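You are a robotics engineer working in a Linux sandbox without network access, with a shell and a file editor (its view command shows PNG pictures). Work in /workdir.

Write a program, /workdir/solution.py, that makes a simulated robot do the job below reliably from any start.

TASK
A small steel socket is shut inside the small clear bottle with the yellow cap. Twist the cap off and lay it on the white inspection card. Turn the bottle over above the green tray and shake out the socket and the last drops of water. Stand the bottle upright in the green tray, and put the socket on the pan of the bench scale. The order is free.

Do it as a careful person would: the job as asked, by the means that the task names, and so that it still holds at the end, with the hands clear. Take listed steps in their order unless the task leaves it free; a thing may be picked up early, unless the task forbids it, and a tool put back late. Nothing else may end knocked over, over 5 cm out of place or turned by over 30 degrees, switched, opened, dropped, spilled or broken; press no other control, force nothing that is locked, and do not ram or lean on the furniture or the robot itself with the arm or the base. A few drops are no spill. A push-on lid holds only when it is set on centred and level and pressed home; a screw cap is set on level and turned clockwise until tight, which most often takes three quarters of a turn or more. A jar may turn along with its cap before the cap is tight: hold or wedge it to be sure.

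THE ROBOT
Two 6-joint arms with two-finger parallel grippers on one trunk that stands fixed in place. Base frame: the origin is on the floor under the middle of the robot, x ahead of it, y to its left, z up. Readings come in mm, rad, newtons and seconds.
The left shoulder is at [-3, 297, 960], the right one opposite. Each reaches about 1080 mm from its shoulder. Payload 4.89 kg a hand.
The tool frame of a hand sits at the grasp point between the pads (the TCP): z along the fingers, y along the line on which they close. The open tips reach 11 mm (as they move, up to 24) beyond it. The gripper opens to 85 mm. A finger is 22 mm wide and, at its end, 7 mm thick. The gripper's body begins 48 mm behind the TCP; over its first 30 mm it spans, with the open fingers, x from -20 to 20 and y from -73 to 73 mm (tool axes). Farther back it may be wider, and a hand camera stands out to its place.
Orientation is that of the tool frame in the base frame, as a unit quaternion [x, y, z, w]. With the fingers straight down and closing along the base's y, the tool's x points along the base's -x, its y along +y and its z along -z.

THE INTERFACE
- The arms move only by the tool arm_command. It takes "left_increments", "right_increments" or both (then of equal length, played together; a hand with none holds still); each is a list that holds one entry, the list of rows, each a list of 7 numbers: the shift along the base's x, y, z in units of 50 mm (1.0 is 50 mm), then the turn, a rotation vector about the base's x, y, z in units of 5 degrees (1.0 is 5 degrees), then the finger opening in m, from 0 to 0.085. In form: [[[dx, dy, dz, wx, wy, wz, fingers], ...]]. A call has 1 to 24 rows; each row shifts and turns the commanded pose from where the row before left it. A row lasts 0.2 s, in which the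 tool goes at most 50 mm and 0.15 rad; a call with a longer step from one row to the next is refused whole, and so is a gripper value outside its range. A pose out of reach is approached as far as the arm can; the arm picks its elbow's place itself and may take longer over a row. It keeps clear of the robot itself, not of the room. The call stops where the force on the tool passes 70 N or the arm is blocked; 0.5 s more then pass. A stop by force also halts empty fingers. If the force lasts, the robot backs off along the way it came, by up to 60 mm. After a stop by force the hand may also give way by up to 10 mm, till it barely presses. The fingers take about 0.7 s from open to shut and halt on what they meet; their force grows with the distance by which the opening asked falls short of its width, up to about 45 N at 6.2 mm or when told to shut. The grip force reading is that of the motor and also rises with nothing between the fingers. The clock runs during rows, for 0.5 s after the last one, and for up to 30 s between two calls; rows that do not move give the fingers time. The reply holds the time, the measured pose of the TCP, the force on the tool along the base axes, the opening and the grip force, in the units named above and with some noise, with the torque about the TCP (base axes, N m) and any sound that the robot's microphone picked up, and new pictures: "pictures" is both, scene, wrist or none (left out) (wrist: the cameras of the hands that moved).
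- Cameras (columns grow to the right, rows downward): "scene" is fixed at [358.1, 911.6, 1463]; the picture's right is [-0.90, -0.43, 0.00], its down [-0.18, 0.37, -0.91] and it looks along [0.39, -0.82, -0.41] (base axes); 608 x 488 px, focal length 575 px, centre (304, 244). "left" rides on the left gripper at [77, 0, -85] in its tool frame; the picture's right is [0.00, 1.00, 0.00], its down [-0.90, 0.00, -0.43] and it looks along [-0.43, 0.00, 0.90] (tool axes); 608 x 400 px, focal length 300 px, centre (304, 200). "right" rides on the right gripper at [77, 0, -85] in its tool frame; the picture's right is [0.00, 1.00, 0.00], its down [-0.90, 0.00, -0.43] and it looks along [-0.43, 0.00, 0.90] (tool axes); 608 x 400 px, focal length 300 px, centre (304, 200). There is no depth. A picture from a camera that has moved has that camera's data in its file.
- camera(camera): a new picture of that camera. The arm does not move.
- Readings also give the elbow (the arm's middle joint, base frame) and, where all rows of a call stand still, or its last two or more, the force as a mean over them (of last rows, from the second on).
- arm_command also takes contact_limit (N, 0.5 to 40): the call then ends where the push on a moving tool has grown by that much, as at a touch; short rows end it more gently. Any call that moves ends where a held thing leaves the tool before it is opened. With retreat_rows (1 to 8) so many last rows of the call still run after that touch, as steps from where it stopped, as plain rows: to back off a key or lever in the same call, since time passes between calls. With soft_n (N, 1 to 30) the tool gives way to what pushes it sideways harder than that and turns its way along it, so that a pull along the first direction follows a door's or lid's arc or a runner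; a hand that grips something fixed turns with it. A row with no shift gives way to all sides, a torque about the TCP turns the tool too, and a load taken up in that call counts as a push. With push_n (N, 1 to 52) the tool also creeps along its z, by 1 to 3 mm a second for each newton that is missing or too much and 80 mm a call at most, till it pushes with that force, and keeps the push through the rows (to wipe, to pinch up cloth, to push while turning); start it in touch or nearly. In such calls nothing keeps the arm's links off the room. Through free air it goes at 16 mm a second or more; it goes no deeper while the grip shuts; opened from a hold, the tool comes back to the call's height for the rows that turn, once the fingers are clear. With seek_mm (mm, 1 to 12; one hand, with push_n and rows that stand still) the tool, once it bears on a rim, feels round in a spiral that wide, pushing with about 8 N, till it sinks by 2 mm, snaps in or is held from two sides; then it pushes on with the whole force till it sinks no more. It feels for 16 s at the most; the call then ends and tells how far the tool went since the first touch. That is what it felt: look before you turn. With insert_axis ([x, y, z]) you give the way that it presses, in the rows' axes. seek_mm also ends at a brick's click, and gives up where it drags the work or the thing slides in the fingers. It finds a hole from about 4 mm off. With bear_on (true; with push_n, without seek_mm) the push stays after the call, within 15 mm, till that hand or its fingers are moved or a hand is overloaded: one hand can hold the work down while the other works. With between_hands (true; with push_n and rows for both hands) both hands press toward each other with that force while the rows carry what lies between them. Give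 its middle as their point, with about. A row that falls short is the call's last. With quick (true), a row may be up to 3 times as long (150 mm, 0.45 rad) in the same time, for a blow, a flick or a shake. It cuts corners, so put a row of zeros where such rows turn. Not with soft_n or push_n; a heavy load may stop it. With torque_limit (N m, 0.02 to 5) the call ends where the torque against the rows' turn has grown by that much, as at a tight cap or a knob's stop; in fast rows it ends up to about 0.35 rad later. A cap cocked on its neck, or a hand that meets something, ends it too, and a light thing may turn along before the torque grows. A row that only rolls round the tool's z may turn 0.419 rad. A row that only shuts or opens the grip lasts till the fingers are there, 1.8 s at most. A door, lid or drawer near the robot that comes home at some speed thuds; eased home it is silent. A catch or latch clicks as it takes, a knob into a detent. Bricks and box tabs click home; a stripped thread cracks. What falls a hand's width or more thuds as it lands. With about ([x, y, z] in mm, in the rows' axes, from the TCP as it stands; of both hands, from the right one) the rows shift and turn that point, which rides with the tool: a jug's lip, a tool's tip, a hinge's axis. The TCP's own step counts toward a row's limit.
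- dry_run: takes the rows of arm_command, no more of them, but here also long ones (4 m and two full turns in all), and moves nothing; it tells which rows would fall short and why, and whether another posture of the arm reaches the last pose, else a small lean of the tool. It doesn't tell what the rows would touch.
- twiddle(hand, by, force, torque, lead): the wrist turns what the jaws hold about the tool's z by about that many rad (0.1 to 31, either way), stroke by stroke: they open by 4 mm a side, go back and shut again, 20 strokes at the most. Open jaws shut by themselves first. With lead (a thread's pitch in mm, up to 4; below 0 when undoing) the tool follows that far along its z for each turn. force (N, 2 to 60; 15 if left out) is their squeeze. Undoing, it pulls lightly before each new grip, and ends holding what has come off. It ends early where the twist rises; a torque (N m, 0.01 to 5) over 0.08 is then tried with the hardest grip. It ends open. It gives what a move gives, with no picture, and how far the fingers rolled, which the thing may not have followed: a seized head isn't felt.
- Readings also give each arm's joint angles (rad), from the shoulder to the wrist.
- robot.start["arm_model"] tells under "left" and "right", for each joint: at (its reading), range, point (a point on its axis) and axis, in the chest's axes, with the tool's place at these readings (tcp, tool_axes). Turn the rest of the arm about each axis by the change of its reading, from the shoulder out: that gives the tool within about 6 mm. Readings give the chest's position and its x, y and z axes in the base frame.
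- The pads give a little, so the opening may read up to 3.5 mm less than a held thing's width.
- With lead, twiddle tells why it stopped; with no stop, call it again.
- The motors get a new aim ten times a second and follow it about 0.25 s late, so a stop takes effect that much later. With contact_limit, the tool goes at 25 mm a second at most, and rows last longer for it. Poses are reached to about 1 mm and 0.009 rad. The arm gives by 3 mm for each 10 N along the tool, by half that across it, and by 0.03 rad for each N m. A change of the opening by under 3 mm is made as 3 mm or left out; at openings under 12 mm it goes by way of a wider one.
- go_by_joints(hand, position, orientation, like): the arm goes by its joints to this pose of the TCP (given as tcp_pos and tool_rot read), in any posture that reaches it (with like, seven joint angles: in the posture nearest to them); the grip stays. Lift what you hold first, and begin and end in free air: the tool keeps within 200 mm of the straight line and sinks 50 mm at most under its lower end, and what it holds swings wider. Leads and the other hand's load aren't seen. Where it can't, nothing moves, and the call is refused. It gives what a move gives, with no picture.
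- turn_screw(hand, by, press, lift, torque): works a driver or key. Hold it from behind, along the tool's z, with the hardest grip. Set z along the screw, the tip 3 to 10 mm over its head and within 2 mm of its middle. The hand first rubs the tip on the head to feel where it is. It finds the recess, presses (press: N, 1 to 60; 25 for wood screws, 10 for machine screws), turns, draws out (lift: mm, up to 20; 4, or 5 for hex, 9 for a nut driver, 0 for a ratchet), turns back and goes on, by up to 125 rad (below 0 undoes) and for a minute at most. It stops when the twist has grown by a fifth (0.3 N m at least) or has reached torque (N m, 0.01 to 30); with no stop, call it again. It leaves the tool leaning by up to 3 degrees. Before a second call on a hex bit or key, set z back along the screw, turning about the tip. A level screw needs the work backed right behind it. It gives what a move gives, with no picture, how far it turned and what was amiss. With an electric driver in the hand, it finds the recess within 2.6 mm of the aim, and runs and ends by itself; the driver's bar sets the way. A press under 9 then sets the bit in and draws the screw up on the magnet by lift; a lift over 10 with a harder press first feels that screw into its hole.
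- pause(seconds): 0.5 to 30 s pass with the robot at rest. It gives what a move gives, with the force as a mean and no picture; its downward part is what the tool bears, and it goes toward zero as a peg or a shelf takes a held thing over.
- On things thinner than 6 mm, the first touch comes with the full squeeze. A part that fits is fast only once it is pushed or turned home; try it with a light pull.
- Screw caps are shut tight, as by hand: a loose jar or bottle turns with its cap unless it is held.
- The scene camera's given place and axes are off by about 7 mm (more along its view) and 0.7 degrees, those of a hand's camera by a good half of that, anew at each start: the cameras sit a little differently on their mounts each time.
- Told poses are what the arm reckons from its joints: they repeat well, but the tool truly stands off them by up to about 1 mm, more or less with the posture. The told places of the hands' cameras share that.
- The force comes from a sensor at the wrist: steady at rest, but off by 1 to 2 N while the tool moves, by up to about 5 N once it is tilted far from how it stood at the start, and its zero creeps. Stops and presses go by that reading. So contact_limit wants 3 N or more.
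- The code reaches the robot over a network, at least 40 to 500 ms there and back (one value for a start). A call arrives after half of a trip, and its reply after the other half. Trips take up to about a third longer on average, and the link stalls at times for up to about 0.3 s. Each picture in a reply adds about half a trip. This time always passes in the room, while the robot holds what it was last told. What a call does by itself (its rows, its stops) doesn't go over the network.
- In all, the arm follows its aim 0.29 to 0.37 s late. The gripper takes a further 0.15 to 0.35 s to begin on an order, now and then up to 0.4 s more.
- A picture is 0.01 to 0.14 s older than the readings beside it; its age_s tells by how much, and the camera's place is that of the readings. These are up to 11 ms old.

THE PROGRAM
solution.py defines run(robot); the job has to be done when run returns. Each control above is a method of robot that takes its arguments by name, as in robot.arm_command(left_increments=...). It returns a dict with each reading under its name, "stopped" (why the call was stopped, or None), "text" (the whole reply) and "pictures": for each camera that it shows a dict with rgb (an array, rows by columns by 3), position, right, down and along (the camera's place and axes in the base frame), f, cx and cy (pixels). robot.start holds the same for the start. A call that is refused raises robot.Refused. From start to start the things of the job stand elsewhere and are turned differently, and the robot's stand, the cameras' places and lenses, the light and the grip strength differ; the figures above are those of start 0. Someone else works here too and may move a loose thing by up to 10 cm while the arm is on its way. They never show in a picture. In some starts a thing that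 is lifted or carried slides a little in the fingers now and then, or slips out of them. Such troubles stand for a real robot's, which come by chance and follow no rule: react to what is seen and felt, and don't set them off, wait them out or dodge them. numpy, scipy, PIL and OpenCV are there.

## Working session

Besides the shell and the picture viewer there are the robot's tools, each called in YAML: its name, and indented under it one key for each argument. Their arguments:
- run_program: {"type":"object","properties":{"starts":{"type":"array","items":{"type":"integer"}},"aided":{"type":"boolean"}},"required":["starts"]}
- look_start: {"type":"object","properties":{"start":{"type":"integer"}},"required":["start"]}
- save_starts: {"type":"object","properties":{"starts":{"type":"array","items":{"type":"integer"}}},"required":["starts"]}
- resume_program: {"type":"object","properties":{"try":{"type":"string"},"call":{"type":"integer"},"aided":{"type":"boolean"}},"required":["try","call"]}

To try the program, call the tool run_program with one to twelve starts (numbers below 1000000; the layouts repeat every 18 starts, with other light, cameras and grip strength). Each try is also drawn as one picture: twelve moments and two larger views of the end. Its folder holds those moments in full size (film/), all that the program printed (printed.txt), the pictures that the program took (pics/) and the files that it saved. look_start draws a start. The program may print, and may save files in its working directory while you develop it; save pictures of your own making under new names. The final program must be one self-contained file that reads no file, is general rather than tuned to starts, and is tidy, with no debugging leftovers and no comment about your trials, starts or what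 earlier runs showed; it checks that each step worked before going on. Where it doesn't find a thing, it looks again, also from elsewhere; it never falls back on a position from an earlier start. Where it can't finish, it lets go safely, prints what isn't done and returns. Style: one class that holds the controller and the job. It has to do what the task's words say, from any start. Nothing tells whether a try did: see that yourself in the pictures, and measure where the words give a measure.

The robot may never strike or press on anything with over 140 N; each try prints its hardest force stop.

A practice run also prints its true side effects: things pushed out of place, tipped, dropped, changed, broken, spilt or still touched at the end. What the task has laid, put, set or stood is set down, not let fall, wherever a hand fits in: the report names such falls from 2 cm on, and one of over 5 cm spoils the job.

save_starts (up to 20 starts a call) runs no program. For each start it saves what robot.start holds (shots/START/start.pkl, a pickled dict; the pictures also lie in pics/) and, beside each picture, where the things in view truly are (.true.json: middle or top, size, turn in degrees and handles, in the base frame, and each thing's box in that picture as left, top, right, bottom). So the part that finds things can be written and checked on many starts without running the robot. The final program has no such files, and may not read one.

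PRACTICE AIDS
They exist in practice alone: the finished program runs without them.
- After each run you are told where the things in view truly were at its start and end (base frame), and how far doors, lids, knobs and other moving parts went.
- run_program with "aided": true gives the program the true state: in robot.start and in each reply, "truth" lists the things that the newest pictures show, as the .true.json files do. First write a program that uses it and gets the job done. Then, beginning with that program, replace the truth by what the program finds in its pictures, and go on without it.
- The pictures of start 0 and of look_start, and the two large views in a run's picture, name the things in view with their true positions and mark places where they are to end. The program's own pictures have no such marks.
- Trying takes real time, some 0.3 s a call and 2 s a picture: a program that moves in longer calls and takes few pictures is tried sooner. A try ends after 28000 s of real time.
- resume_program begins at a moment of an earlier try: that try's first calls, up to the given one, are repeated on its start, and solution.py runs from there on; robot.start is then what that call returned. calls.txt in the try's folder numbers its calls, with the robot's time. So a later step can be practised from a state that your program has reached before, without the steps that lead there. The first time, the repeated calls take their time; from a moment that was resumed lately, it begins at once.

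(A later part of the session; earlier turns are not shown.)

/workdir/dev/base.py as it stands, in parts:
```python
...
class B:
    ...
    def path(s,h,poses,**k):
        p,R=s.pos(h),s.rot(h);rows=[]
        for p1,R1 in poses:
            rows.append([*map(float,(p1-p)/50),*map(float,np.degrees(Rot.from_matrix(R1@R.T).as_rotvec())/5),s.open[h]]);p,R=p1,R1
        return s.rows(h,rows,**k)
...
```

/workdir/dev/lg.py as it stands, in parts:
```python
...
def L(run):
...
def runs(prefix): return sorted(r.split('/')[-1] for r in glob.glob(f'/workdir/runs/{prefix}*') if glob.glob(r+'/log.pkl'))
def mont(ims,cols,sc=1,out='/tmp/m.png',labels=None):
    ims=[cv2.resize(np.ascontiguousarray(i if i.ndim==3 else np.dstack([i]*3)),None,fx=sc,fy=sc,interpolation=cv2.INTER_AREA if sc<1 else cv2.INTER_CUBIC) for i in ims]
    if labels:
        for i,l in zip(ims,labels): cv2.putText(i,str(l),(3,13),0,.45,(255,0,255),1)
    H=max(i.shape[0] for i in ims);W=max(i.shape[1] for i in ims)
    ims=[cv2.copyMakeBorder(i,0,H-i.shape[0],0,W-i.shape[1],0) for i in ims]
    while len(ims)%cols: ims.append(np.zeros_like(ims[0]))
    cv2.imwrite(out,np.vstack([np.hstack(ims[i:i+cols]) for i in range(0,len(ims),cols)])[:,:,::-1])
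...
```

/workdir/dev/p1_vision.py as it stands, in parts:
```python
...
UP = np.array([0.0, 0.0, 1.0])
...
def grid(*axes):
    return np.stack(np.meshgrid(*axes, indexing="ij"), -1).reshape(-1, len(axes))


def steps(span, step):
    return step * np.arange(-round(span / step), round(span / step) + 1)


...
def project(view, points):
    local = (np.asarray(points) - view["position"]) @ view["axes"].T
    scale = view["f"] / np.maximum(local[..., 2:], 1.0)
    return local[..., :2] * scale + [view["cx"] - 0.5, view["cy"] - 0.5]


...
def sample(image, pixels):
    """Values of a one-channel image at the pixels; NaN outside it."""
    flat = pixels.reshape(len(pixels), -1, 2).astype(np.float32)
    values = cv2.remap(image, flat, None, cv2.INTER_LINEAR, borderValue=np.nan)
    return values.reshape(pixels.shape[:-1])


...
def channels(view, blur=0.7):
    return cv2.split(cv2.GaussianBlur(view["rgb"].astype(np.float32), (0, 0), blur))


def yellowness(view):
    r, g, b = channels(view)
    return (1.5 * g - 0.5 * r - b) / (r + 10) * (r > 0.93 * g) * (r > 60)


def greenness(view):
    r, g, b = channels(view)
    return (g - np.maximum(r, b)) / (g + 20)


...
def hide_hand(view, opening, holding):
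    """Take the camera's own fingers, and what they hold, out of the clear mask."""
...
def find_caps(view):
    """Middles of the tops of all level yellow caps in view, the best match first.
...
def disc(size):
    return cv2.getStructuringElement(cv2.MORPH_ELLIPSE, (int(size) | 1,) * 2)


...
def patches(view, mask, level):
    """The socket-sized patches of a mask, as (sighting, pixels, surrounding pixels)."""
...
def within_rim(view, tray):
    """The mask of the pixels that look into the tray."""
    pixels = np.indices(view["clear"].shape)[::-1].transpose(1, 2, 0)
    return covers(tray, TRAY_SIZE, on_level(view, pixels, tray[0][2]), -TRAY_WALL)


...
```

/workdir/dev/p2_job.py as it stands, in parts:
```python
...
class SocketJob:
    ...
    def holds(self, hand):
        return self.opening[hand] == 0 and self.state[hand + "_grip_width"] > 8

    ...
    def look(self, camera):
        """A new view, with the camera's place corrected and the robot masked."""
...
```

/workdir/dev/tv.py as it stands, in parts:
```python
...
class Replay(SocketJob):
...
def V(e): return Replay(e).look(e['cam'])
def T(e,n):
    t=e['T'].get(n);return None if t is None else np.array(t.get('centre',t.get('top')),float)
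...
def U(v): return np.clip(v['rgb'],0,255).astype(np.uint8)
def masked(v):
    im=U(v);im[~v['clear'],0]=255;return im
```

```bash
cd /workdir && cat dev/lg.py; for s in 28 29; do echo == $s; cat runs/024_start$s/printed.txt | head -20; grep -n "" runs/024_start$s/log.txt | sed -n '15,60p' | cut -c1-190; done
```

```text
import pickle,cv2,numpy as np,glob
def L(run):
    out=pickle.load(open(f'/workdir/runs/{run}/log.pkl','rb'))
    for e in out:
        e['pic']['rgb']=cv2.imdecode(e['pic']['rgb'],1);e['run']=run
        e['T']={}
        for t in e['truth']:
            if t['name']=='inspection card' and 'inspection card' in e['T']: continue
            e['T'][t['name']]=t
    return out
def sel(runs,tag,cam=None):
    return [e for r in runs for e in L(r) if (e['tag']==tag or (not isinstance(tag,str) and e['tag'] in tag)) and cam in(None,e['cam'])]
def runs(prefix): return sorted(r.split('/')[-1] for r in glob.glob(f'/workdir/runs/{prefix}*') if glob.glob(r+'/log.pkl'))
def mont(ims,cols,sc=1,out='/tmp/m.png',labels=None):
    ims=[cv2.resize(np.ascontiguousarray(i if i.ndim==3 else np.dstack([i]*3)),None,fx=sc,fy=sc,interpolation=cv2.INTER_AREA if sc<1 else cv2.INTER_CUBIC) for i in ims]
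    if labels:
        for i,l in zip(ims,labels): cv2.putText(i,str(l),(3,13),0,.45,(255,0,255),1)
    H=max(i.shape[0] for i in ims);W=max(i.shape[1] for i in ims)
    ims=[cv2.copyMakeBorder(i,0,H-i.shape[0],0,W-i.shape[1],0) for i in ims]
    while len(ims)%cols: ims.append(np.zeros_like(ims[0]))
    cv2.imwrite(out,np.vstack([np.hstack(ims[i:i+cols]) for i in range(0,len(ims),cols)])[:,:,::-1])
def proj(c,P):
    d=np.asarray(P,float)-c['position'];z=d@c['along']
    return np.stack([c['cx']+c['f']*(d@c['right'])/z,c['cy']+c['f']*(d@c['down'])/z],-1)
== 28
DROP at [ 721.1 -369.9 1132.3]
Trying to twist the cap off: lost (injected)
Trying to lay the cap on the card: the cap isn't to be had
Trying to lay the cap on the card: the cap isn't to be had
Trying to lay the cap on the card: the cap isn't to be had
Trying to lay the cap on the card: the cap isn't to be had
Not done: lay the cap on the card; shake the socket and the water out over the tray; stand the bottle in the tray; put the socket on the scale; see that all is still in its place
15:12 22.1 feel_down/grip_bottle_cap right [ 719.6 -368.7 1120.9] w 0.0 F [0.4, 0.6, 1.3] stopped in row 13 (right hand): the force on the tool changed by as much as was asked; the commanded
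16:13 23.3 rise/grip_bottle_cap right [ 719.2 -369.1 1138.8] w 0.0 F [0.7, -0.5, -0.5]  
17:14 25.2 grip/grip_bottle_cap right [ 719.2 -368.8 1138.9] w 56.9 F [0.4, -0.4, 0.0]  
18:15 26.5 hover/centre_over_cap right [ 718.4 -369.5 1138.5] w 56.9 F [0.2, 0.2, -0.2]  
19:   note cap [ 718.5 -369.2 1096.9]
20:17 28.4 grip_bottle_cap/open_bottle right [ 718.3 -369.5 1126.7] w 56.5 F [0.0, 0.2, 0.4]  
21:18 30.4 grip_bottle_cap/open_bottle right [ 718.6 -369.3 1109. ] w 56.5 F [-0.1, 0.1, 0.1]  
22:19 33.0 grip/grip_bottle_cap right [ 718.5 -369.4 1109.1] w 31.3 F [0.1, 0.0, 2.7]  
23:   note bench 880.9
24:20 34.3 hover/lookouts left [ 600.1  300.4 1250.1] w 85.3 F [-0.7, 0.0, 0.3]  
25:   note tray 1.0 [717.8 268.3 912.9] 0.0
26:22 40.8 grip/grip_bottle left [ 600.1  300.4 1250.1] w 85.3 F [-0.6, 0.1, 0.1]  
27:23 44.6 turn_wrist/grip_bottle left [ 599.6   49.7 1219.5] w 85.3 F [-0.9, 2.1, 4.1]  
28:24 47.7 grip_bottle/open_bottle left [ 590.5 -215.  1045.8] w 85.3 F [-0.8, 2.9, 3.6]  
29:25 49.7 grip_bottle/open_bottle left [ 674.7 -315.   985.5] w 85.3 F [-0.9, 2.8, 4.5]  
30:26 51.7 grip_bottle/open_bottle left [ 717.4 -366.4  985.5] w 85.3 F [-0.5, 2.3, 4.3]  
31:27 54.3 grip/grip_bottle left [ 717.1 -366.   986. ] w 59.8 F [-1.9, 3.9, 4.4]  
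32:28 78.0 unscrew/open_bottle right [ 721.1 -369.9 1117.3] w 31.3 F [0.4, 0.6, 0.1] it has come off its thread and is still held ['fingers rolled: -5.585', 'strokes: 3']
33:29 79.9 unscrew/open_bottle right [ 721.  -369.8 1132.3] w 31.3 F [0.4, 0.3, 0.1]  
34:30 81.7 grip/unscrew right [ 721.  -369.8 1132.2] w 47.2 F [0.4, 0.3, 0.1]  
35:31 83.8 grip/unscrew right [ 721.  -369.8 1132.2] w 0.0 F [0.3, 0.3, 0.1]  
36:   note DROP [ 721.1 -369.9 1132.3]
37:32 86.0 grip/open_bottle right [ 721.  -369.8 1132.2] w 85.3 F [0.5, 0.4, 0.0]  
38:33 87.2 rise/lookouts right [ 720.9 -369.9 1150.2] w 85.3 F [0.3, 0.1, -0.1]  
39:34 92.4 hover/lookouts right [ 716.8 -367.3 1211. ] w 85.3 F [0.5, 0.5, -0.5]  
40:      [9] truth lid [ 721. -370. 1094.] yaw -40.0 tilt 0
41:36 96.0 carry_bottle/lay_cap left [ 717.5 -366.1 1033. ] w 59.0 F [-0.6, 2.9, 3.2]  
42:      [10] truth water bottle [ 721. -370. 1033.] yaw 0.0 tilt 0
43:      [10] truth 10 mm socket [ 720. -371.  945.] yaw 0.0 tilt 0
44:      [10] truth lid [ 721. -370. 1140.] yaw -40.0 tilt 0
45:   note hold 106.63 0.58 -1.28
46:38 99.6 carry_bottle/lay_cap left [ 717.1 -324.3 1034.8] w 59.0 F [-0.4, 1.8, 3.5]  
47:      [11] truth water bottle [ 720. -328. 1035.] yaw 3.0 tilt 0
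48:      [11] truth 10 mm socket [ 720. -329.  947.] yaw 3.0 tilt 0
49:      [11] truth lid [ 720. -328. 1142.] yaw -37.0 tilt 0
50:   note hold 106.6 0.61 -1.29
51:40 103.4 carry_bottle/lay_cap left [ 716.4 -282.8 1034. ] w 59.0 F [-0.4, 1.6, 3.2]  
52:      [12] truth water bottle [ 720. -287. 1035.] yaw 7.0 tilt 0
53:      [12] truth 10 mm socket [ 720. -287.  946.] yaw 7.0 tilt 0
54:      [12] truth lid [ 720. -286. 1141.] yaw -33.0 tilt 0
55:   note hold 106.61 0.63 -1.3
56:42 107.2 carry_bottle/lay_cap left [ 714.8 -241.7 1034.6] w 59.0 F [0.1, 1.9, 3.1]  
57:      [13] truth water bottle [ 719. -245. 1035.] yaw 10.0 tilt 0
58:      [13] truth 10 mm socket [ 719. -246.  946.] yaw 10.0 tilt 0
59:      [13] truth lid [ 719. -244. 1141.] yaw -30.0 tilt 0
60:   note hold 106.35 0.67 -1.08
== 29
DROP at [ 742.6 -339.6 1181.8]
Trying to twist the cap off: lost (injected)
Trying to lay the cap on the card: the cap isn't to be had
Trying to lay the cap on the card: the cap isn't to be had
Trying to lay the cap on the card: the cap isn't to be had
Trying to lay the cap on the card: the cap isn't to be had
Not done: lay the cap on the card; shake the socket and the water out over the tray; stand the bottle in the tray; put the socket on the scale; see that all is still in its place
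15:12 15.3 grip/grip_bottle_cap right [ 771.4 -369.8 1184.4] w 0.0 F [0.2, 0.0, 0.0]  
16:13 16.8 grip_bottle_cap/open_bottle right [ 770.3 -369.5 1134.7] w 0.0 F [0.2, -0.1, 0.9]  
17:14 20.4 feel_down/grip_bottle_cap right [ 770.3 -369.6 1120.4] w 0.0 F [-0.1, -1.0, 1.1] stopped in row 15 (right hand): the force on the tool changed by as much as was asked; the command
18:15 21.2 rise/grip_bottle_cap right [ 770.  -369.7 1138.4] w 0.0 F [0.2, -0.3, 0.1]  
19:16 22.9 grip/grip_bottle_cap right [ 769.9 -369.6 1138.6] w 56.0 F [0.2, -0.1, 0.1]  
20:17 23.7 hover/centre_over_cap right [ 769.9 -369.7 1138.6] w 56.0 F [0.2, -0.3, 0.4]  
21:   note cap [ 770.1 -369.7 1096.4]
22:19 24.7 grip_bottle_cap/open_bottle right [ 770.  -369.4 1125.9] w 56.0 F [0.3, -0.1, -0.1]  
23:20 26.4 grip_bottle_cap/open_bottle right [ 770.2 -369.7 1108.8] w 56.0 F [-0.2, 0.1, 0.2]  
24:21 28.1 grip/grip_bottle_cap right [ 770.2 -369.8 1108.8] w 31.2 F [-0.2, 0.2, 0.4]  
25:   note bench 880.4
26:22 28.9 hover/lookouts left [ 599.2  300.1 1249.3] w 85.1 F [-0.1, -0.6, -0.3]  
27:   note tray 1.0 [779.2 300.9 912.4] 0.18
28:24 33.6 open_bottle right [ 769.8 -369.7 1115.9] w 31.2 F [0.6, 0.0, -0.8]  
29:25 35.3 open_bottle right [ 742.6 -338.4 1116.3] w 31.2 F [0.2, -0.1, -0.6]  
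30:26 36.3 grip/grip_bottle left [ 599.2  300.1 1249.3] w 85.1 F [0.0, -0.5, -0.3]  
31:27 39.9 turn_wrist/grip_bottle left [ 599.9   50.3 1220.3] w 85.1 F [3.4, -4.7, 2.5]  
32:28 42.3 grip_bottle/open_bottle left [ 607.8 -190.9 1053.5] w 85.1 F [3.4, -4.0, 2.7]  
33:29 44.0 grip_bottle/open_bottle left [ 695.1 -286.5  993.4] w 85.1 F [3.4, -4.4, 2.6]  
34:30 45.7 grip_bottle/open_bottle left [ 739.4 -337.2  993.9] w 85.1 F [3.3, -4.3, 2.2]  
35:31 47.9 grip/grip_bottle left [ 739.9 -336.1  993.8] w 58.4 F [3.0, -2.1, 2.3]  
36:32 71.3 unscrew/open_bottle right [ 742.6 -339.6 1125. ] w 31.2 F [-0.1, -0.6, -0.4] it has come off its thread and is still held ['fingers rolled: -5.76', 'strokes: 3']
37:33 72.8 unscrew/open_bottle right [ 742.7 -339.8 1140.5] w 31.2 F [0.3, -0.1, -0.2]  
38:34 77.2 hover/open_bottle right [ 742.5 -339.9 1181.4] w 31.2 F [0.1, -0.6, -0.6]  
39:35 78.7 grip/hover right [ 742.5 -340.  1181.8] w 46.7 F [-1.0, -0.4, -0.2]  
40:36 80.5 grip/hover right [ 742.5 -340.  1181.8] w 0.0 F [-0.7, -0.3, -0.1]  
41:   note DROP [ 742.6 -339.6 1181.8]
42:37 82.6 grip/open_bottle right [ 742.5 -340.  1181.8] w 85.1 F [-0.9, -0.4, -0.1]  
43:38 83.8 hover/lookouts right [ 740.1 -336.6 1210.6] w 85.1 F [0.4, -0.7, 0.0]  
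44:      [10] truth water bottle [ 743. -340.  995.] yaw -1.0 tilt 0
45:      [10] truth 10 mm socket [ 743. -341.  907.] yaw -1.0 tilt 0
46:      [10] truth lid [ 742. -339. 1102.] yaw -158.0 tilt 0
47:40 86.2 carry_bottle/lay_cap left [ 739.7 -336.7 1032.7] w 58.4 F [3.9, -4.3, 1.7]  
48:      [11] truth water bottle [ 742. -340. 1033.] yaw -1.0 tilt 0
49:      [11] truth 10 mm socket [ 743. -340.  944.] yaw -1.0 tilt 0
50:      [11] truth lid [ 742. -339. 1139.] yaw -158.0 tilt 0
51:   note hold 107.97 0.52 -2.37
52:42 89.1 carry_bottle/lay_cap left [ 742.2 -294.7 1035.6] w 58.4 F [3.4, -4.8, 1.6]  
53:      [12] truth water bottle [ 745. -298. 1036.] yaw 3.0 tilt 0
54:      [12] truth 10 mm socket [ 746. -298.  947.] yaw 3.0 tilt 0
55:      [12] truth lid [ 745. -297. 1142.] yaw -154.0 tilt 0
56:   note hold 107.97 0.54 -2.36
57:44 92.1 carry_bottle/lay_cap left [ 744.5 -252.8 1035.6] w 58.4 F [2.9, -5.1, 1.6]  
58:      [13] truth water bottle [ 747. -256. 1036.] yaw 8.0 tilt 0
59:      [13] truth 10 mm socket [ 748. -256.  947.] yaw 8.0 tilt 0
60:      [13] truth lid [ 747. -255. 1142.] yaw -150.0 tilt 0
```

```bash
cd /workdir && cat > /tmp/a.py <<'E'
import sys;sys.path.insert(0,'/workdir/dev')
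from tv import *
ims=[]
for r,i in(('024_start28',9),('024_start29',10)):
    l=L(r);e=l[i];v=V(e);print(e['tag'],find_caps(v));ims+= [U(v),masked(v)]
    e=l[i+1];ims.append(U(V(e)))
mont(ims,3)
E
python3 /tmp/a.py
```

```text
lookouts/open_bottle []
lookouts/open_bottle []
```

View /tmp/m.png

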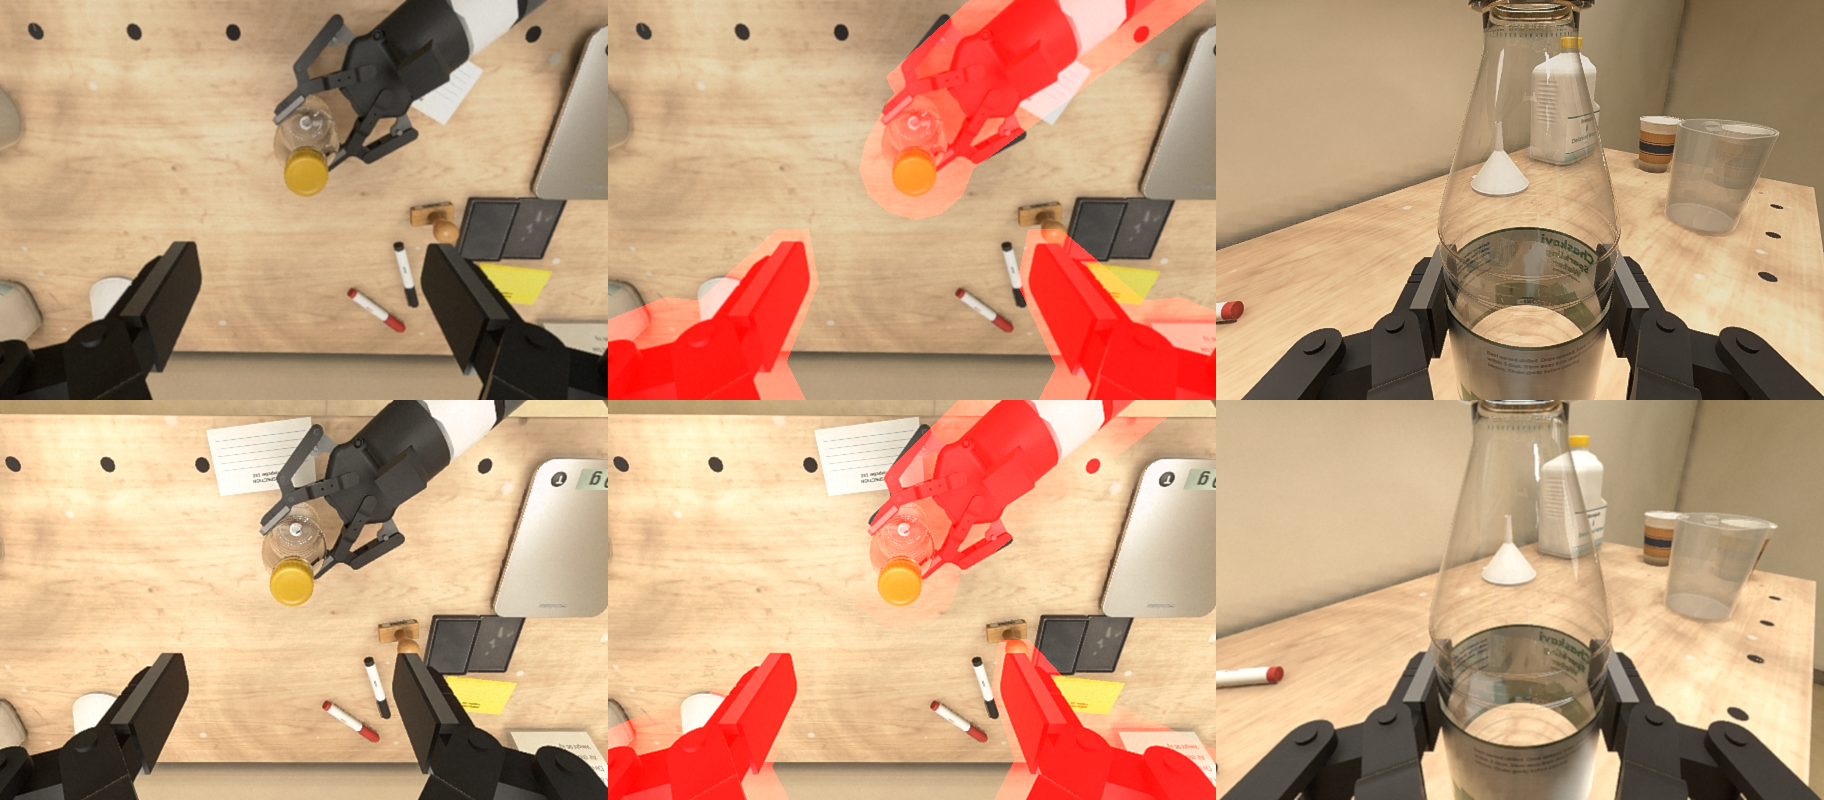

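```bash
cd /workdir && cat > /tmp/a.py <<'E'
import sys;sys.path.insert(0,'/workdir/dev')
from tv import *
ims=[]
def bare(e):
    r=Replay(e);v=r.look(e['cam']);v['clear'][:]=True;hide_hand(v,e['st'][e['cam']+'_grip_width'],r.holds(e['cam']));return v
for r,i in(('024_start28',9),('024_start29',10)):
    l=L(r);e=l[i];v=bare(e);print(e['tag'],find_caps(v),T(e,'lid'))
for r in runs('022')+runs('024'):
    for e in L(r):
        if e['tag']=='bottle_stands/confirm':
            v=bare(e);b=T(e,'water bottle');p=project(v,b+95*UP).astype(int)
            print(r,find_caps(v),b,p)
            im=cv2.copyMakeBorder(U(v),60,60,60,60,0);ims.append(im[p[1]:p[1]+120,p[0]:p[0]+120])
mont(ims,6,2)
E
python3 /tmp/a.py
```

```text
lookouts/open_bottle [array([ 718.5, -368.4, 1101.5])] [ 721. -370. 1094.]
lookouts/open_bottle [array([ 742.1, -339.1, 1108.7])] [ 742. -339. 1102.]
022_start13 [array([ 917.3,  247.3, 1105.5])] [927. 248. 990.] [281 321]
022_start14 [array([ 913.3,  428.5, 1101.2])] [920. 429. 990.] [303 292]
022_start18 [array([ 875.6,  260. , 1101.7])] [882. 261. 990.] [296 282]
022_start21 [] [849. 218. 990.] [295 247]
022_start23 [array([ 856.8,  223.1, 1107. ])] [865. 224. 990.] [297 264]
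022_start24 [] [880. 255. 990.] [292 277]
022_start25 [array([ 889.3,  255.4, 1104.4])] [898. 255. 990.] [288 293]
022_start26 [array([ 821.7,  252.1, 1097.7])] [825. 252. 990.] [305 227]
022_start27 [] [882. 207. 990.] [282 287]
022_start7 [array([ 888.5,  259.2, 1105.4])] [896. 258. 990.] [283 290]
024_start30 [array([ 619.2,  232.4, 1090.1]), array([ 751.1, -151.8,  884.2])] [620. 231. 990.] [303 277]
024_start31 [array([ 932.5,  379.5, 1101.1])] [937. 380. 990.] [302 312]
024_start33 [array([ 845.6,  311. , 1105. ])] [854. 311. 990.] [307 279]
024_start34 [array([ 711.3,  250.5, 1101.4])] [717. 252. 990.] [310 282]
024_start35 [array([ 921.5,  394.8, 1106.3])] [928. 395. 990.] [299 303]
024_start36 [array([ 755.3, -157.2,  879.6]), array([ 655.7,  254.5, 1098.8])] [661. 255. 990.] [301 279]
```

View /tmp/m.png

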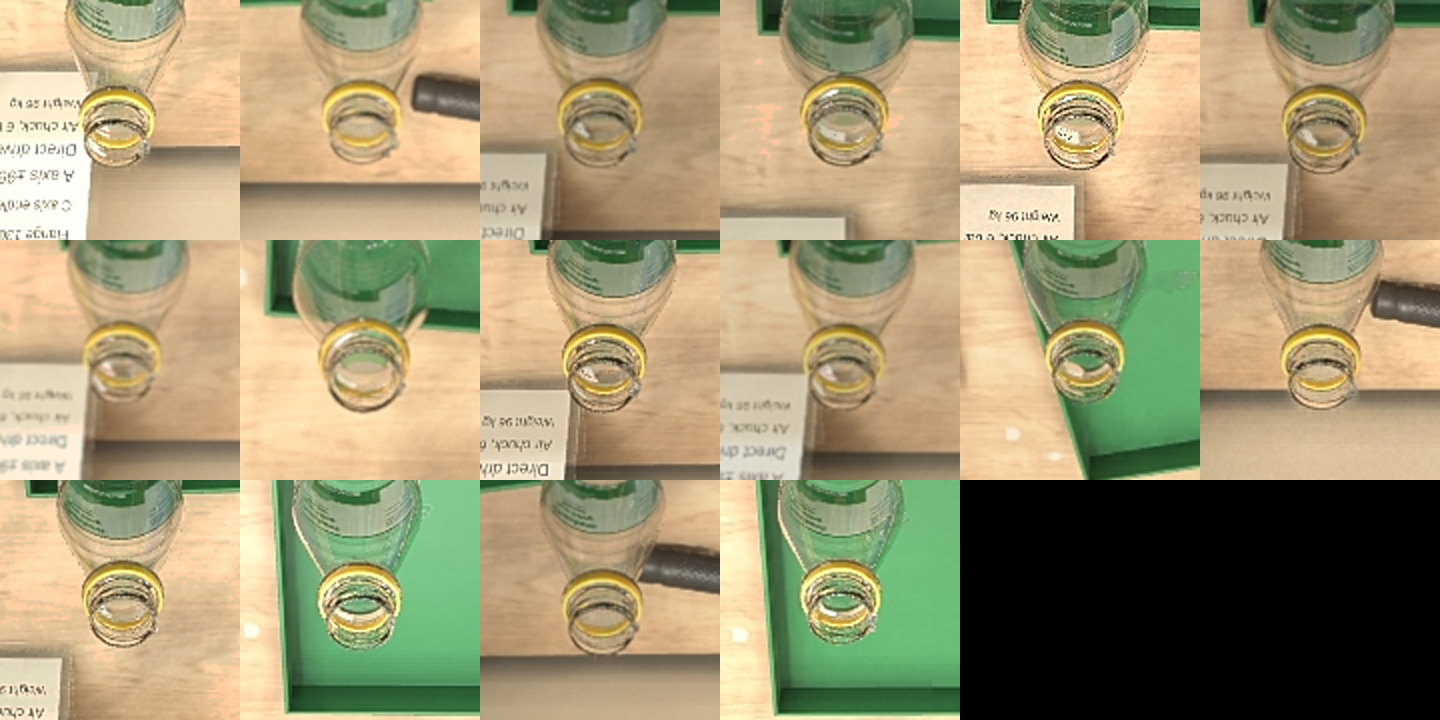

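```bash
cd /workdir && cat > /tmp/a.py <<'E'
import sys;sys.path.insert(0,'/workdir/dev')
from tv import *
def bare(e):
    r=Replay(e);v=r.look(e['cam']);v['clear'][:]=True;hide_hand(v,e['st'][e['cam']+'_grip_width'],r.holds(e['cam']));return v
def solid(v,c):
    y=yellowness(v);plain=np.median(y[v['clear']])
    g=grid(steps(10,2),steps(10,2));g=g[np.hypot(*g.T)<=10]
    P=c+np.c_[g,np.full(len(g),-5)]
    s=sample(y.astype(np.float32),project(v,P))-plain
    return np.round([np.nanmedian(s),np.nanpercentile(s,25)],2)
R=[];C=[]
for r in runs('02')+runs('019')+runs('018')+runs('017'):
    for e in L(r):
        if e['tag']=='bottle_stands/confirm':
            v=bare(e)
            for c in find_caps(v):
                if c[2]>1000: R.append(solid(v,c))
        elif e['tag'].startswith(('centre_over_cap','lookouts/open_b','cap_is_on')):
            v=bare(e)
            for c in find_caps(v)[:1]: C.append((*solid(v,c),e['tag'][:12],r,round(c[2])))
np.set_printoptions(precision=2)
print(np.array(R).max(0),len(R));C.sort();print(len(C));[print(c) for c in C[:25]]
E
python3 /tmp/a.py
```

```text
[0.11 0.08] 13
161
(np.float32(0.06), np.float32(0.05), 'lookouts/ope', '021_start8', 1097)
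(np.float32(0.07), np.float32(0.06), 'lookouts/ope', '022_start8', 1097)
(np.float32(0.09), np.float32(0.09), 'lookouts/ope', '024_start31', 1100)
(np.float32(0.12), np.float32(0.11), 'lookouts/ope', '024_start35', 1099)
(np.float32(0.13), np.float32(0.12), 'lookouts/ope', '021_start23', 1093)
(np.float32(0.13), np.float32(0.13), 'lookouts/ope', '021_start7', 1095)
(np.float32(0.13), np.float32(0.13), 'lookouts/ope', '022_start23', 1091)
(np.float32(0.14), np.float32(0.14), 'lookouts/ope', '022_start7', 1098)
(np.float32(0.15), np.float32(0.14), 'lookouts/ope', '024_start33', 1097)
(np.float32(0.16), np.float32(0.11), 'lookouts/ope', '024_start29', 1104)
(np.float32(0.16), np.float32(0.14), 'centre_over_', '021_start10', 1098)
(np.float32(0.16), np.float32(0.14), 'centre_over_', '022_start10', 1098)
(np.float32(0.16), np.float32(0.16), 'lookouts/ope', '022_start24', 1103)
(np.float32(0.17), np.float32(0.16), 'centre_over_', '024_start34', 1095)
(np.float32(0.17), np.float32(0.16), 'lookouts/ope', '021_start24', 1099)
(np.float32(0.17), np.float32(0.17), 'lookouts/ope', '024_start32', 1102)
(np.float32(0.18), np.float32(0.17), 'centre_over_', '024_start33', 1095)
(np.float32(0.18), np.float32(0.18), 'lookouts/ope', '024_start36', 1096)
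(np.float32(0.19), np.float32(0.18), 'centre_over_', '021_start7', 1097)
(np.float32(0.19), np.float32(0.18), 'centre_over_', '024_start37', 1095)
(np.float32(0.19), np.float32(0.19), 'centre_over_', '022_start7', 1097)
(np.float32(0.2), np.float32(0.19), 'centre_over_', '021_start18', 1097)
(np.float32(0.2), np.float32(0.19), 'centre_over_', '022_start18', 1096)
(np.float32(0.2), np.float32(0.19), 'centre_over_', '024_start32', 1097)
(np.float32(0.21), np.float32(0.19), 'centre_over_', '021_start8', 1098)
```

```bash
cd /workdir && for s in 30 31 32 35 36 37; do echo == $s; cat runs/024_start$s/printed.txt | head -20; done; grep -n "note seen\|note tray\|truth 10 mm\|truth lid\|DROP\|note hold" runs/024_start31/log.txt | grep -v "note hold" | cut -c1-120 | sed -n '1,200p' | awk 'NR<30 || NR%4==0' | head -70
```

```text
== 30
DROP at [ 733.9 -230.  1122. ]
Trying to lay the cap on the card: lost (injected)
The job is done.
== 31
DROP at [ 722.3 -175.8  972.3]
Trying to lay the cap on the card: lost (injected)
The job is done.
== 32
DROP at [834.  221.2 956.1]
Trying to put the socket on the scale: lost (injected)
Trying to put the socket on the scale: the socket isn't to be had
Trying to put the socket on the scale: there's no room for the fingers
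Trying to put the socket on the scale: the socket isn't to be had
Not done: put the socket on the scale; see that all is still in its place
== 35
The job is done.
foot [889. 365. 892.] [80.2 43.1] 40.0 bottle 49.290101586046035
Trying to weigh: the socket isn't to be had
Trying to weigh: the socket isn't to be had
  -> False [889. 365. 892.] 106 [818.0, 309.0, 896.0]
setup far the socket isn't to be had
far [889. 365. 892.] [70.2 45.7] 40.0 bottle 49.290101586046035
Trying to weigh: the socket isn't to be had
Trying to weigh: the socket isn't to be had
  -> False [889. 365. 892.] 92 [818.0, 309.0, 896.0]
== 36
The job is done.
setup bench2 the left hand stopped: it fell short of its aim
bench2 [653. -61. 888.] [-115.2 -381.8] 61.0 bottle 315.2669651802871
Trying to weigh: the socket isn't to be had
Trying to weigh: the socket isn't to be had
  -> False [653. -61. 888.] 182 [770.0, 320.0, 896.0]
setup bench3 there's no room for the fingers
bench3 [653. -61. 888.] [-119.7 -378.7] 61.0 bottle 315.2669651802871
Trying to weigh: the socket isn't to be had
  -> True [742.  40. 906.] 173 [770.0, 320.0, 896.0]
== 37
DROP at [ 751.   155.6 1006.5]
Trying to stand the bottle in the tray: the bottle's foot isn't on the tray's floor
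Trying to stand the bottle in the tray: the bottle's foot isn't on the tray's floor
Trying to stand the bottle in the tray: the bottle's foot isn't on the tray's floor
Trying to stand the bottle in the tray: the bottle's foot isn't on the tray's floor
Not done: stand the bottle in the tray; put the socket on the scale; see that all is still in its place
4:      [0] truth 10 mm socket [ 720. -370.  898.] yaw 0.0 tilt 0
6:      [0] truth lid [ 720. -370. 1090.] yaw 0.0 tilt 0
25:   note tray 1.0 [820.9 319.6 912.3] -0.03
37:      [9] truth 10 mm socket [ 721. -371.  945.] yaw 0.0 tilt 0
38:      [9] truth lid [ 721. -371. 1171.] yaw 180.0 tilt 0
42:      [10] truth 10 mm socket [ 726. -329.  947.] yaw 3.0 tilt 0
46:      [11] truth 10 mm socket [ 732. -286.  947.] yaw 6.0 tilt 0
50:      [12] truth 10 mm socket [ 738. -244.  946.] yaw 9.0 tilt 0
54:      [13] truth 10 mm socket [ 744. -200.  946.] yaw 13.0 tilt 0
58:      [14] truth 10 mm socket [ 750. -158.  946.] yaw 16.0 tilt 0
62:      [15] truth 10 mm socket [ 755. -115.  945.] yaw 19.0 tilt 0
66:      [16] truth 10 mm socket [761. -73. 945.] yaw 22.0 tilt 0
70:      [17] truth 10 mm socket [767. -30. 946.] yaw 25.0 tilt 0
74:      [18] truth 10 mm socket [772.  13. 945.] yaw 28.0 tilt 0
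78:      [19] truth 10 mm socket [778.  55. 945.] yaw 32.0 tilt 0
82:      [20] truth 10 mm socket [784.  98. 945.] yaw 35.0 tilt 0
86:      [21] truth 10 mm socket [789. 140. 946.] yaw 38.0 tilt 0
90:      [22] truth 10 mm socket [795. 183. 946.] yaw 41.0 tilt 0
94:      [23] truth 10 mm socket [801. 226. 946.] yaw 44.0 tilt 0
98:      [24] truth 10 mm socket [807. 269. 945.] yaw 48.0 tilt 0
102:      [26] truth lid [ 724. -174. 1065.] yaw 180.0 tilt 0
107:   note DROP [ 722.3 -175.8  972.3]
109:      [27] truth lid [ 724. -178.  889.] yaw -180.0 tilt 0
113:   note tray 0.85 [818.6 324.8 912.3] -0.03
118:   note tray 0.45 [822.9 325.2 912.3] -0.02
119:   note seen [ 724.2 -176.5  882.3] 0.0 30.0 30.0
121:   note tray 0.0 [822.9 325.2 912.3] -0.02
122:   note seen [ 723.6 -177.3  882.3] 0.0 30.0 30.0
124:   note tray 0.0 [822.9 325.2 912.3] -0.02
138:      [35] truth lid [ 723. -177.  952.] yaw -180.0 tilt 0
160:      [41] truth 10 mm socket [807. 216. 954.] yaw 47.0 tilt 17
176:      [45] truth 10 mm socket [803.  80. 988.] yaw -39.0 tilt 126
239:   note tray 0.77 [819.2 324.3 912.3] -0.05
363:   note tray 0.92 [819.9 325.2 912.3] -0.05
473:   note tray 0.92 [819.8 325.  912.3] -0.05
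494:   note tray 0.73 [820.3 320.8 912.3] -0.04
509:      [155] truth 10 mm socket [ 695.   42. 1010.] yaw -56.0 tilt 0
```

```bash
cd /workdir && cat > /tmp/a.py <<'E'
import sys;sys.path.insert(0,'/workdir/dev')
from tv import *
l=L('024_start31');ims=[];lb=[]
for i,e in enumerate(l):
    if i>40 and not e['tag'].startswith('see_hold'):
        print(i,e['tag'],e['cam'],T(e,'10 mm socket'),e['T'].get('10 mm socket',{}).get('tilt'))
        if e['tag'].startswith('watch'): ims.append(U(V(e)));lb.append(i)
mont(ims[:9],3,1,labels=lb)
E
python3 /tmp/a.py; grep -n "truth 10 mm" runs/024_start31/log.txt | tail -22
```

```text
64 watch_tray/carry_over_tray right [807. 289. 898.] 0
70 watch_tray/carry_over_tray right [807. 289. 898.] 0
76 watch_tray/carry_over_tray right [807. 289. 898.] 0
101 watch_tray/carry_over_tray right [807. 289. 898.] 0
107 watch_tray/carry_over_tray right [807. 289. 898.] 0
113 watch_tray/carry_over_tray right [807. 289. 898.] 0
138 watch_tray/carry_over_tray right [807. 289. 898.] 0
144 watch_tray/carry_over_tray right [807. 289. 898.] 0
146 watch_tray/carry_over_tray right [807. 289. 898.] 0
148 bottle_stands/stand_bottle left [807. 289. 898.] 0
149 lookouts/weigh_socket left [807. 289. 898.] 0
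150 lookouts/fetch left [807. 289. 898.] 0
151 pick_up/fetch left [807. 289. 898.] 0
152 pick_up/fetch left [807. 289. 898.] 0
153 pick_up/fetch left [807. 289. 898.] 0
154 tips left [807. 289. 898.] 0
155 settle_over/weigh_socket left [ 695.   42. 1010.] 0
156 socket_is_on_pan/weigh_socket left [739.  39. 912.] 0
157 socket_is_on_pan/confirm left [739.  39. 912.] 0
158 bottle_stands/confirm left [739.  39. 912.] 0
159 cap_is_on_card/confirm right [739.  39. 912.] 0
160 final scene [739.  39. 912.] 0
58:      [14] truth 10 mm socket [ 750. -158.  946.] yaw 16.0 tilt 0
62:      [15] truth 10 mm socket [ 755. -115.  945.] yaw 19.0 tilt 0
66:      [16] truth 10 mm socket [761. -73. 945.] yaw 22.0 tilt 0
70:      [17] truth 10 mm socket [767. -30. 946.] yaw 25.0 tilt 0
74:      [18] truth 10 mm socket [772.  13. 945.] yaw 28.0 tilt 0
78:      [19] truth 10 mm socket [778.  55. 945.] yaw 32.0 tilt 0
82:      [20] truth 10 mm socket [784.  98. 945.] yaw 35.0 tilt 0
86:      [21] truth 10 mm socket [789. 140. 946.] yaw 38.0 tilt 0
90:      [22] truth 10 mm socket [795. 183. 946.] yaw 41.0 tilt 0
94:      [23] truth 10 mm socket [801. 226. 946.] yaw 44.0 tilt 0
98:      [24] truth 10 mm socket [807. 269. 945.] yaw 48.0 tilt 0
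151:      [38] truth 10 mm socket [809. 274. 946.] yaw 48.0 tilt 0
160:      [41] truth 10 mm socket [807. 216. 954.] yaw 47.0 tilt 17
164:      [42] truth 10 mm socket [805. 173. 954.] yaw 19.0 tilt 76
168:      [43] truth 10 mm socket [803. 128. 955.] yaw -1.0 tilt 93
172:      [44] truth 10 mm socket [804.  96. 964.] yaw -20.0 tilt 109
176:      [45] truth 10 mm socket [803.  80. 988.] yaw -39.0 tilt 126
180:      [46] truth 10 mm socket [ 802.   81. 1014.] yaw -50.0 tilt 143
184:      [47] truth 10 mm socket [804. 260. 959.] yaw 6.0 tilt 61
188:      [48] truth 10 mm socket [807. 289. 898.] yaw 2.0 tilt 0
509:      [155] truth 10 mm socket [ 695.   42. 1010.] yaw -56.0 tilt 0
518:      [156] truth 10 mm socket [739.  39. 912.] yaw -56.0 tilt 0
```

View /tmp/m.png

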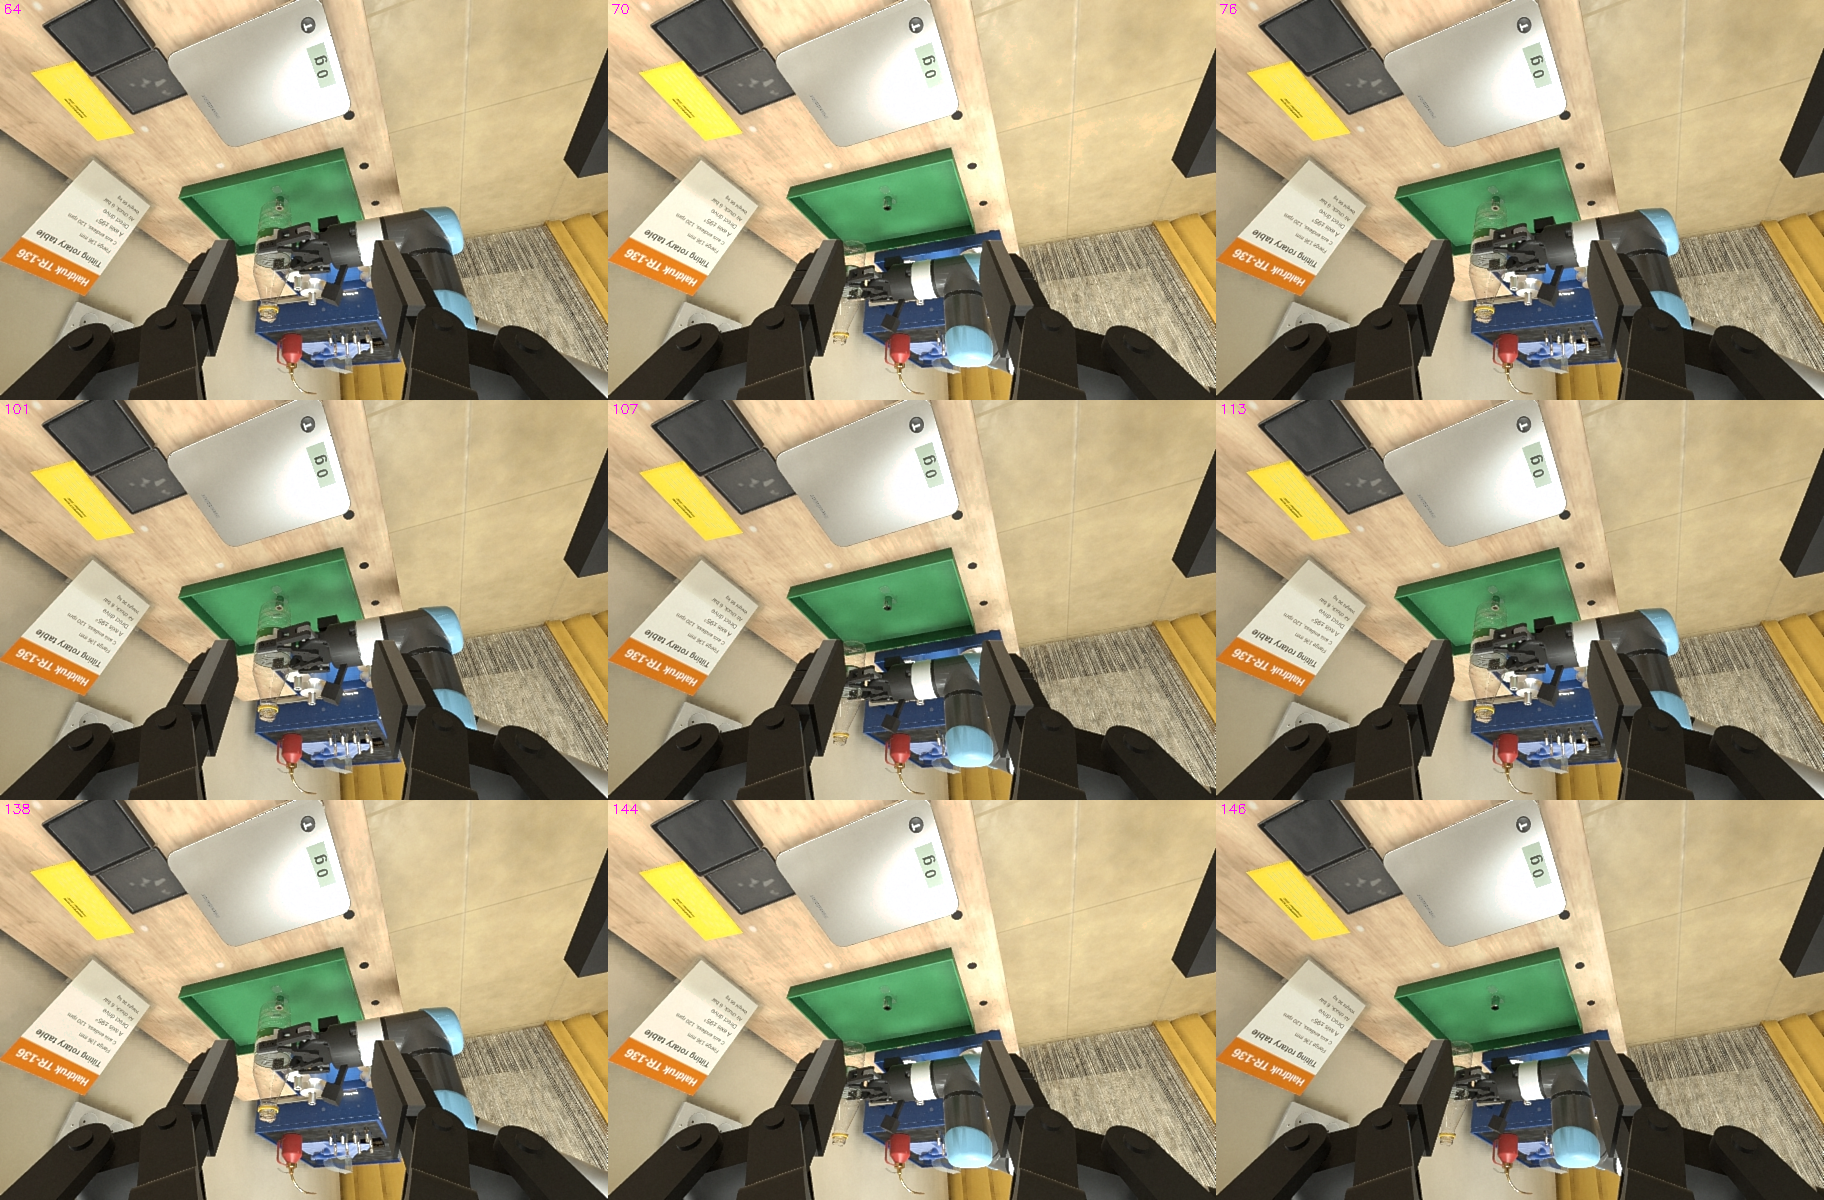

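```bash
cd /workdir && cat > /tmp/a.py <<'E'
import sys;sys.path.insert(0,'/workdir/dev')
from tv import *
l=L('024_start31');ims=[]
for i in (70,107,144):
    e=l[i];v=V(e);r,g,_=channels(v,.6);green=greenness(v)>.06
    mask = cv2.morphologyEx((within_rim(v,e['frames']['tray']) & (g < 1.08 * r + 4)).astype(np.uint8), cv2.MORPH_CLOSE, disc(3))
    p=project(v,T(e,'10 mm socket')).astype(int);s=np.s_[p[1]-20:p[1]+20,p[0]-20:p[0]+20]
    ims+=[U(v)[s],mask[s]*255];print(mask[s].sum(),[x[0] for x in patches(v,mask,884)])
    print(np.round((g/(r+4))[p[1]-10:p[1]+12,p[0]-7:p[0]+8]*10).astype(int)) if i==70 else 0
mont(ims,6,7)
def bare(e):
    r=Replay(e);v=r.look(e['cam']);v['clear'][:]=True;hide_hand(v,e['st'][e['cam']+'_grip_width'],r.holds(e['cam']));return v
def solid(v,c):
    y=np.log(channels(v)[0]+15);y=cv2.morphologyEx(y,cv2.MORPH_BLACKHAT,disc(6*v['f']/np.linalg.norm(c-v['position'])))
    g=grid(steps(10,1),steps(10,1));g=g[np.hypot(*g.T)<=10]
    P=c+np.c_[g,np.full(len(g),-3)]
    s=sample(y.astype(np.float32),project(v,P))
    return np.round([np.nanmean(s),np.nanpercentile(s,85)],3)
R=[];C=[]
for r in runs('02')+runs('019')+runs('018')+runs('017'):
    for e in L(r):
        if e['tag']=='bottle_stands/confirm':
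            v=bare(e)
            for c in find_caps(v):
                if c[2]>1000: R.append(solid(v,c))
        elif e['tag'].startswith(('centre_over_cap','lookouts/open_b')):
            v=bare(e)
            for c in find_caps(v)[:1]: C.append((*map(float,solid(v,c)),e['tag'][:12],r,round(c[2])))
np.set_printoptions(precision=3)
print(np.array(R).T,len(R));C.sort(reverse=True);print(len(C));[print(c) for c in C[:8]]
E
python3 /tmp/a.py
```

```text
4 []
[[17 17 16 15 15 15 14 14 15 15 15 17 18 18 18]
 [18 17 17 16 15 15 15 15 15 16 16 17 18 18 18]
 [18 18 17 17 16 15 15 15 16 17 17 17 18 18 18]
 [18 18 18 18 17 17 16 16 17 17 17 17 18 18 18]
 [18 18 18 18 18 17 17 17 17 17 17 17 17 17 17]
 [18 18 18 18 17 17 18 20 20 20 20 19 17 17 17]
 [18 18 18 17 17 18 19 20 21 21 21 20 18 17 17]
 [18 18 18 17 16 16 17 18 19 20 20 20 19 17 16]
 [18 18 18 17 15 14 15 17 19 20 20 20 18 16 15]
 [18 18 18 17 15 13 14 16 18 19 20 20 18 15 14]
 [18 18 18 17 15 14 14 15 17 18 19 19 17 14 14]
 [18 18 18 17 15 14 14 14 16 18 19 20 18 15 14]
 [18 18 18 17 15 14 14 14 16 18 19 20 19 16 15]
 [18 18 18 17 15 14 13 14 15 16 18 20 19 18 17]
 [19 19 18 16 14 13 12 13 13 14 16 18 19 18 18]
 [19 18 18 15 13 12 11 11 12 13 15 17 18 18 18]
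 [19 18 17 16 14 12 11 10 11 12 13 16 17 17 18]
 [18 19 18 17 15 15 13 11 10 11 13 15 16 17 18]
 [19 19 18 17 16 16 15 14 14 14 14 15 16 18 19]
 [19 19 19 18 17 16 16 15 15 15 16 16 17 18 19]
 [19 19 19 19 18 18 17 16 16 16 17 18 18 19 19]
 [19 19 19 19 19 19 18 18 18 18 18 19 19 19 19]]
4 []
1 []
[[0.079 0.048 0.075 0.078 0.053 0.056 0.068 0.08  0.088 0.072 0.094 0.059 0.091]
 [0.138 0.072 0.172 0.152 0.114 0.129 0.136 0.148 0.135 0.131 0.175 0.087 0.168]] 13
113
(0.012000000104308128, 0.020999999716877937, 'centre_over_', '021_start27', 1095)
(0.010999999940395355, 0.020999999716877937, 'centre_over_', '022_start27', 1095)
(0.009999999776482582, 0.01899999938905239, 'centre_over_', '022_start21', 1096)
(0.009999999776482582, 0.01899999938905239, 'centre_over_', '022_start13', 1097)
(0.009999999776482582, 0.01899999938905239, 'centre_over_', '021_start21', 1095)
(0.009999999776482582, 0.017999999225139618, 'centre_over_', '021_start13', 1097)
(0.008999999612569809, 0.017999999225139618, 'lookouts/ope', '022_start21', 1102)
(0.008999999612569809, 0.017999999225139618, 'lookouts/ope', '021_start21', 1103)
```

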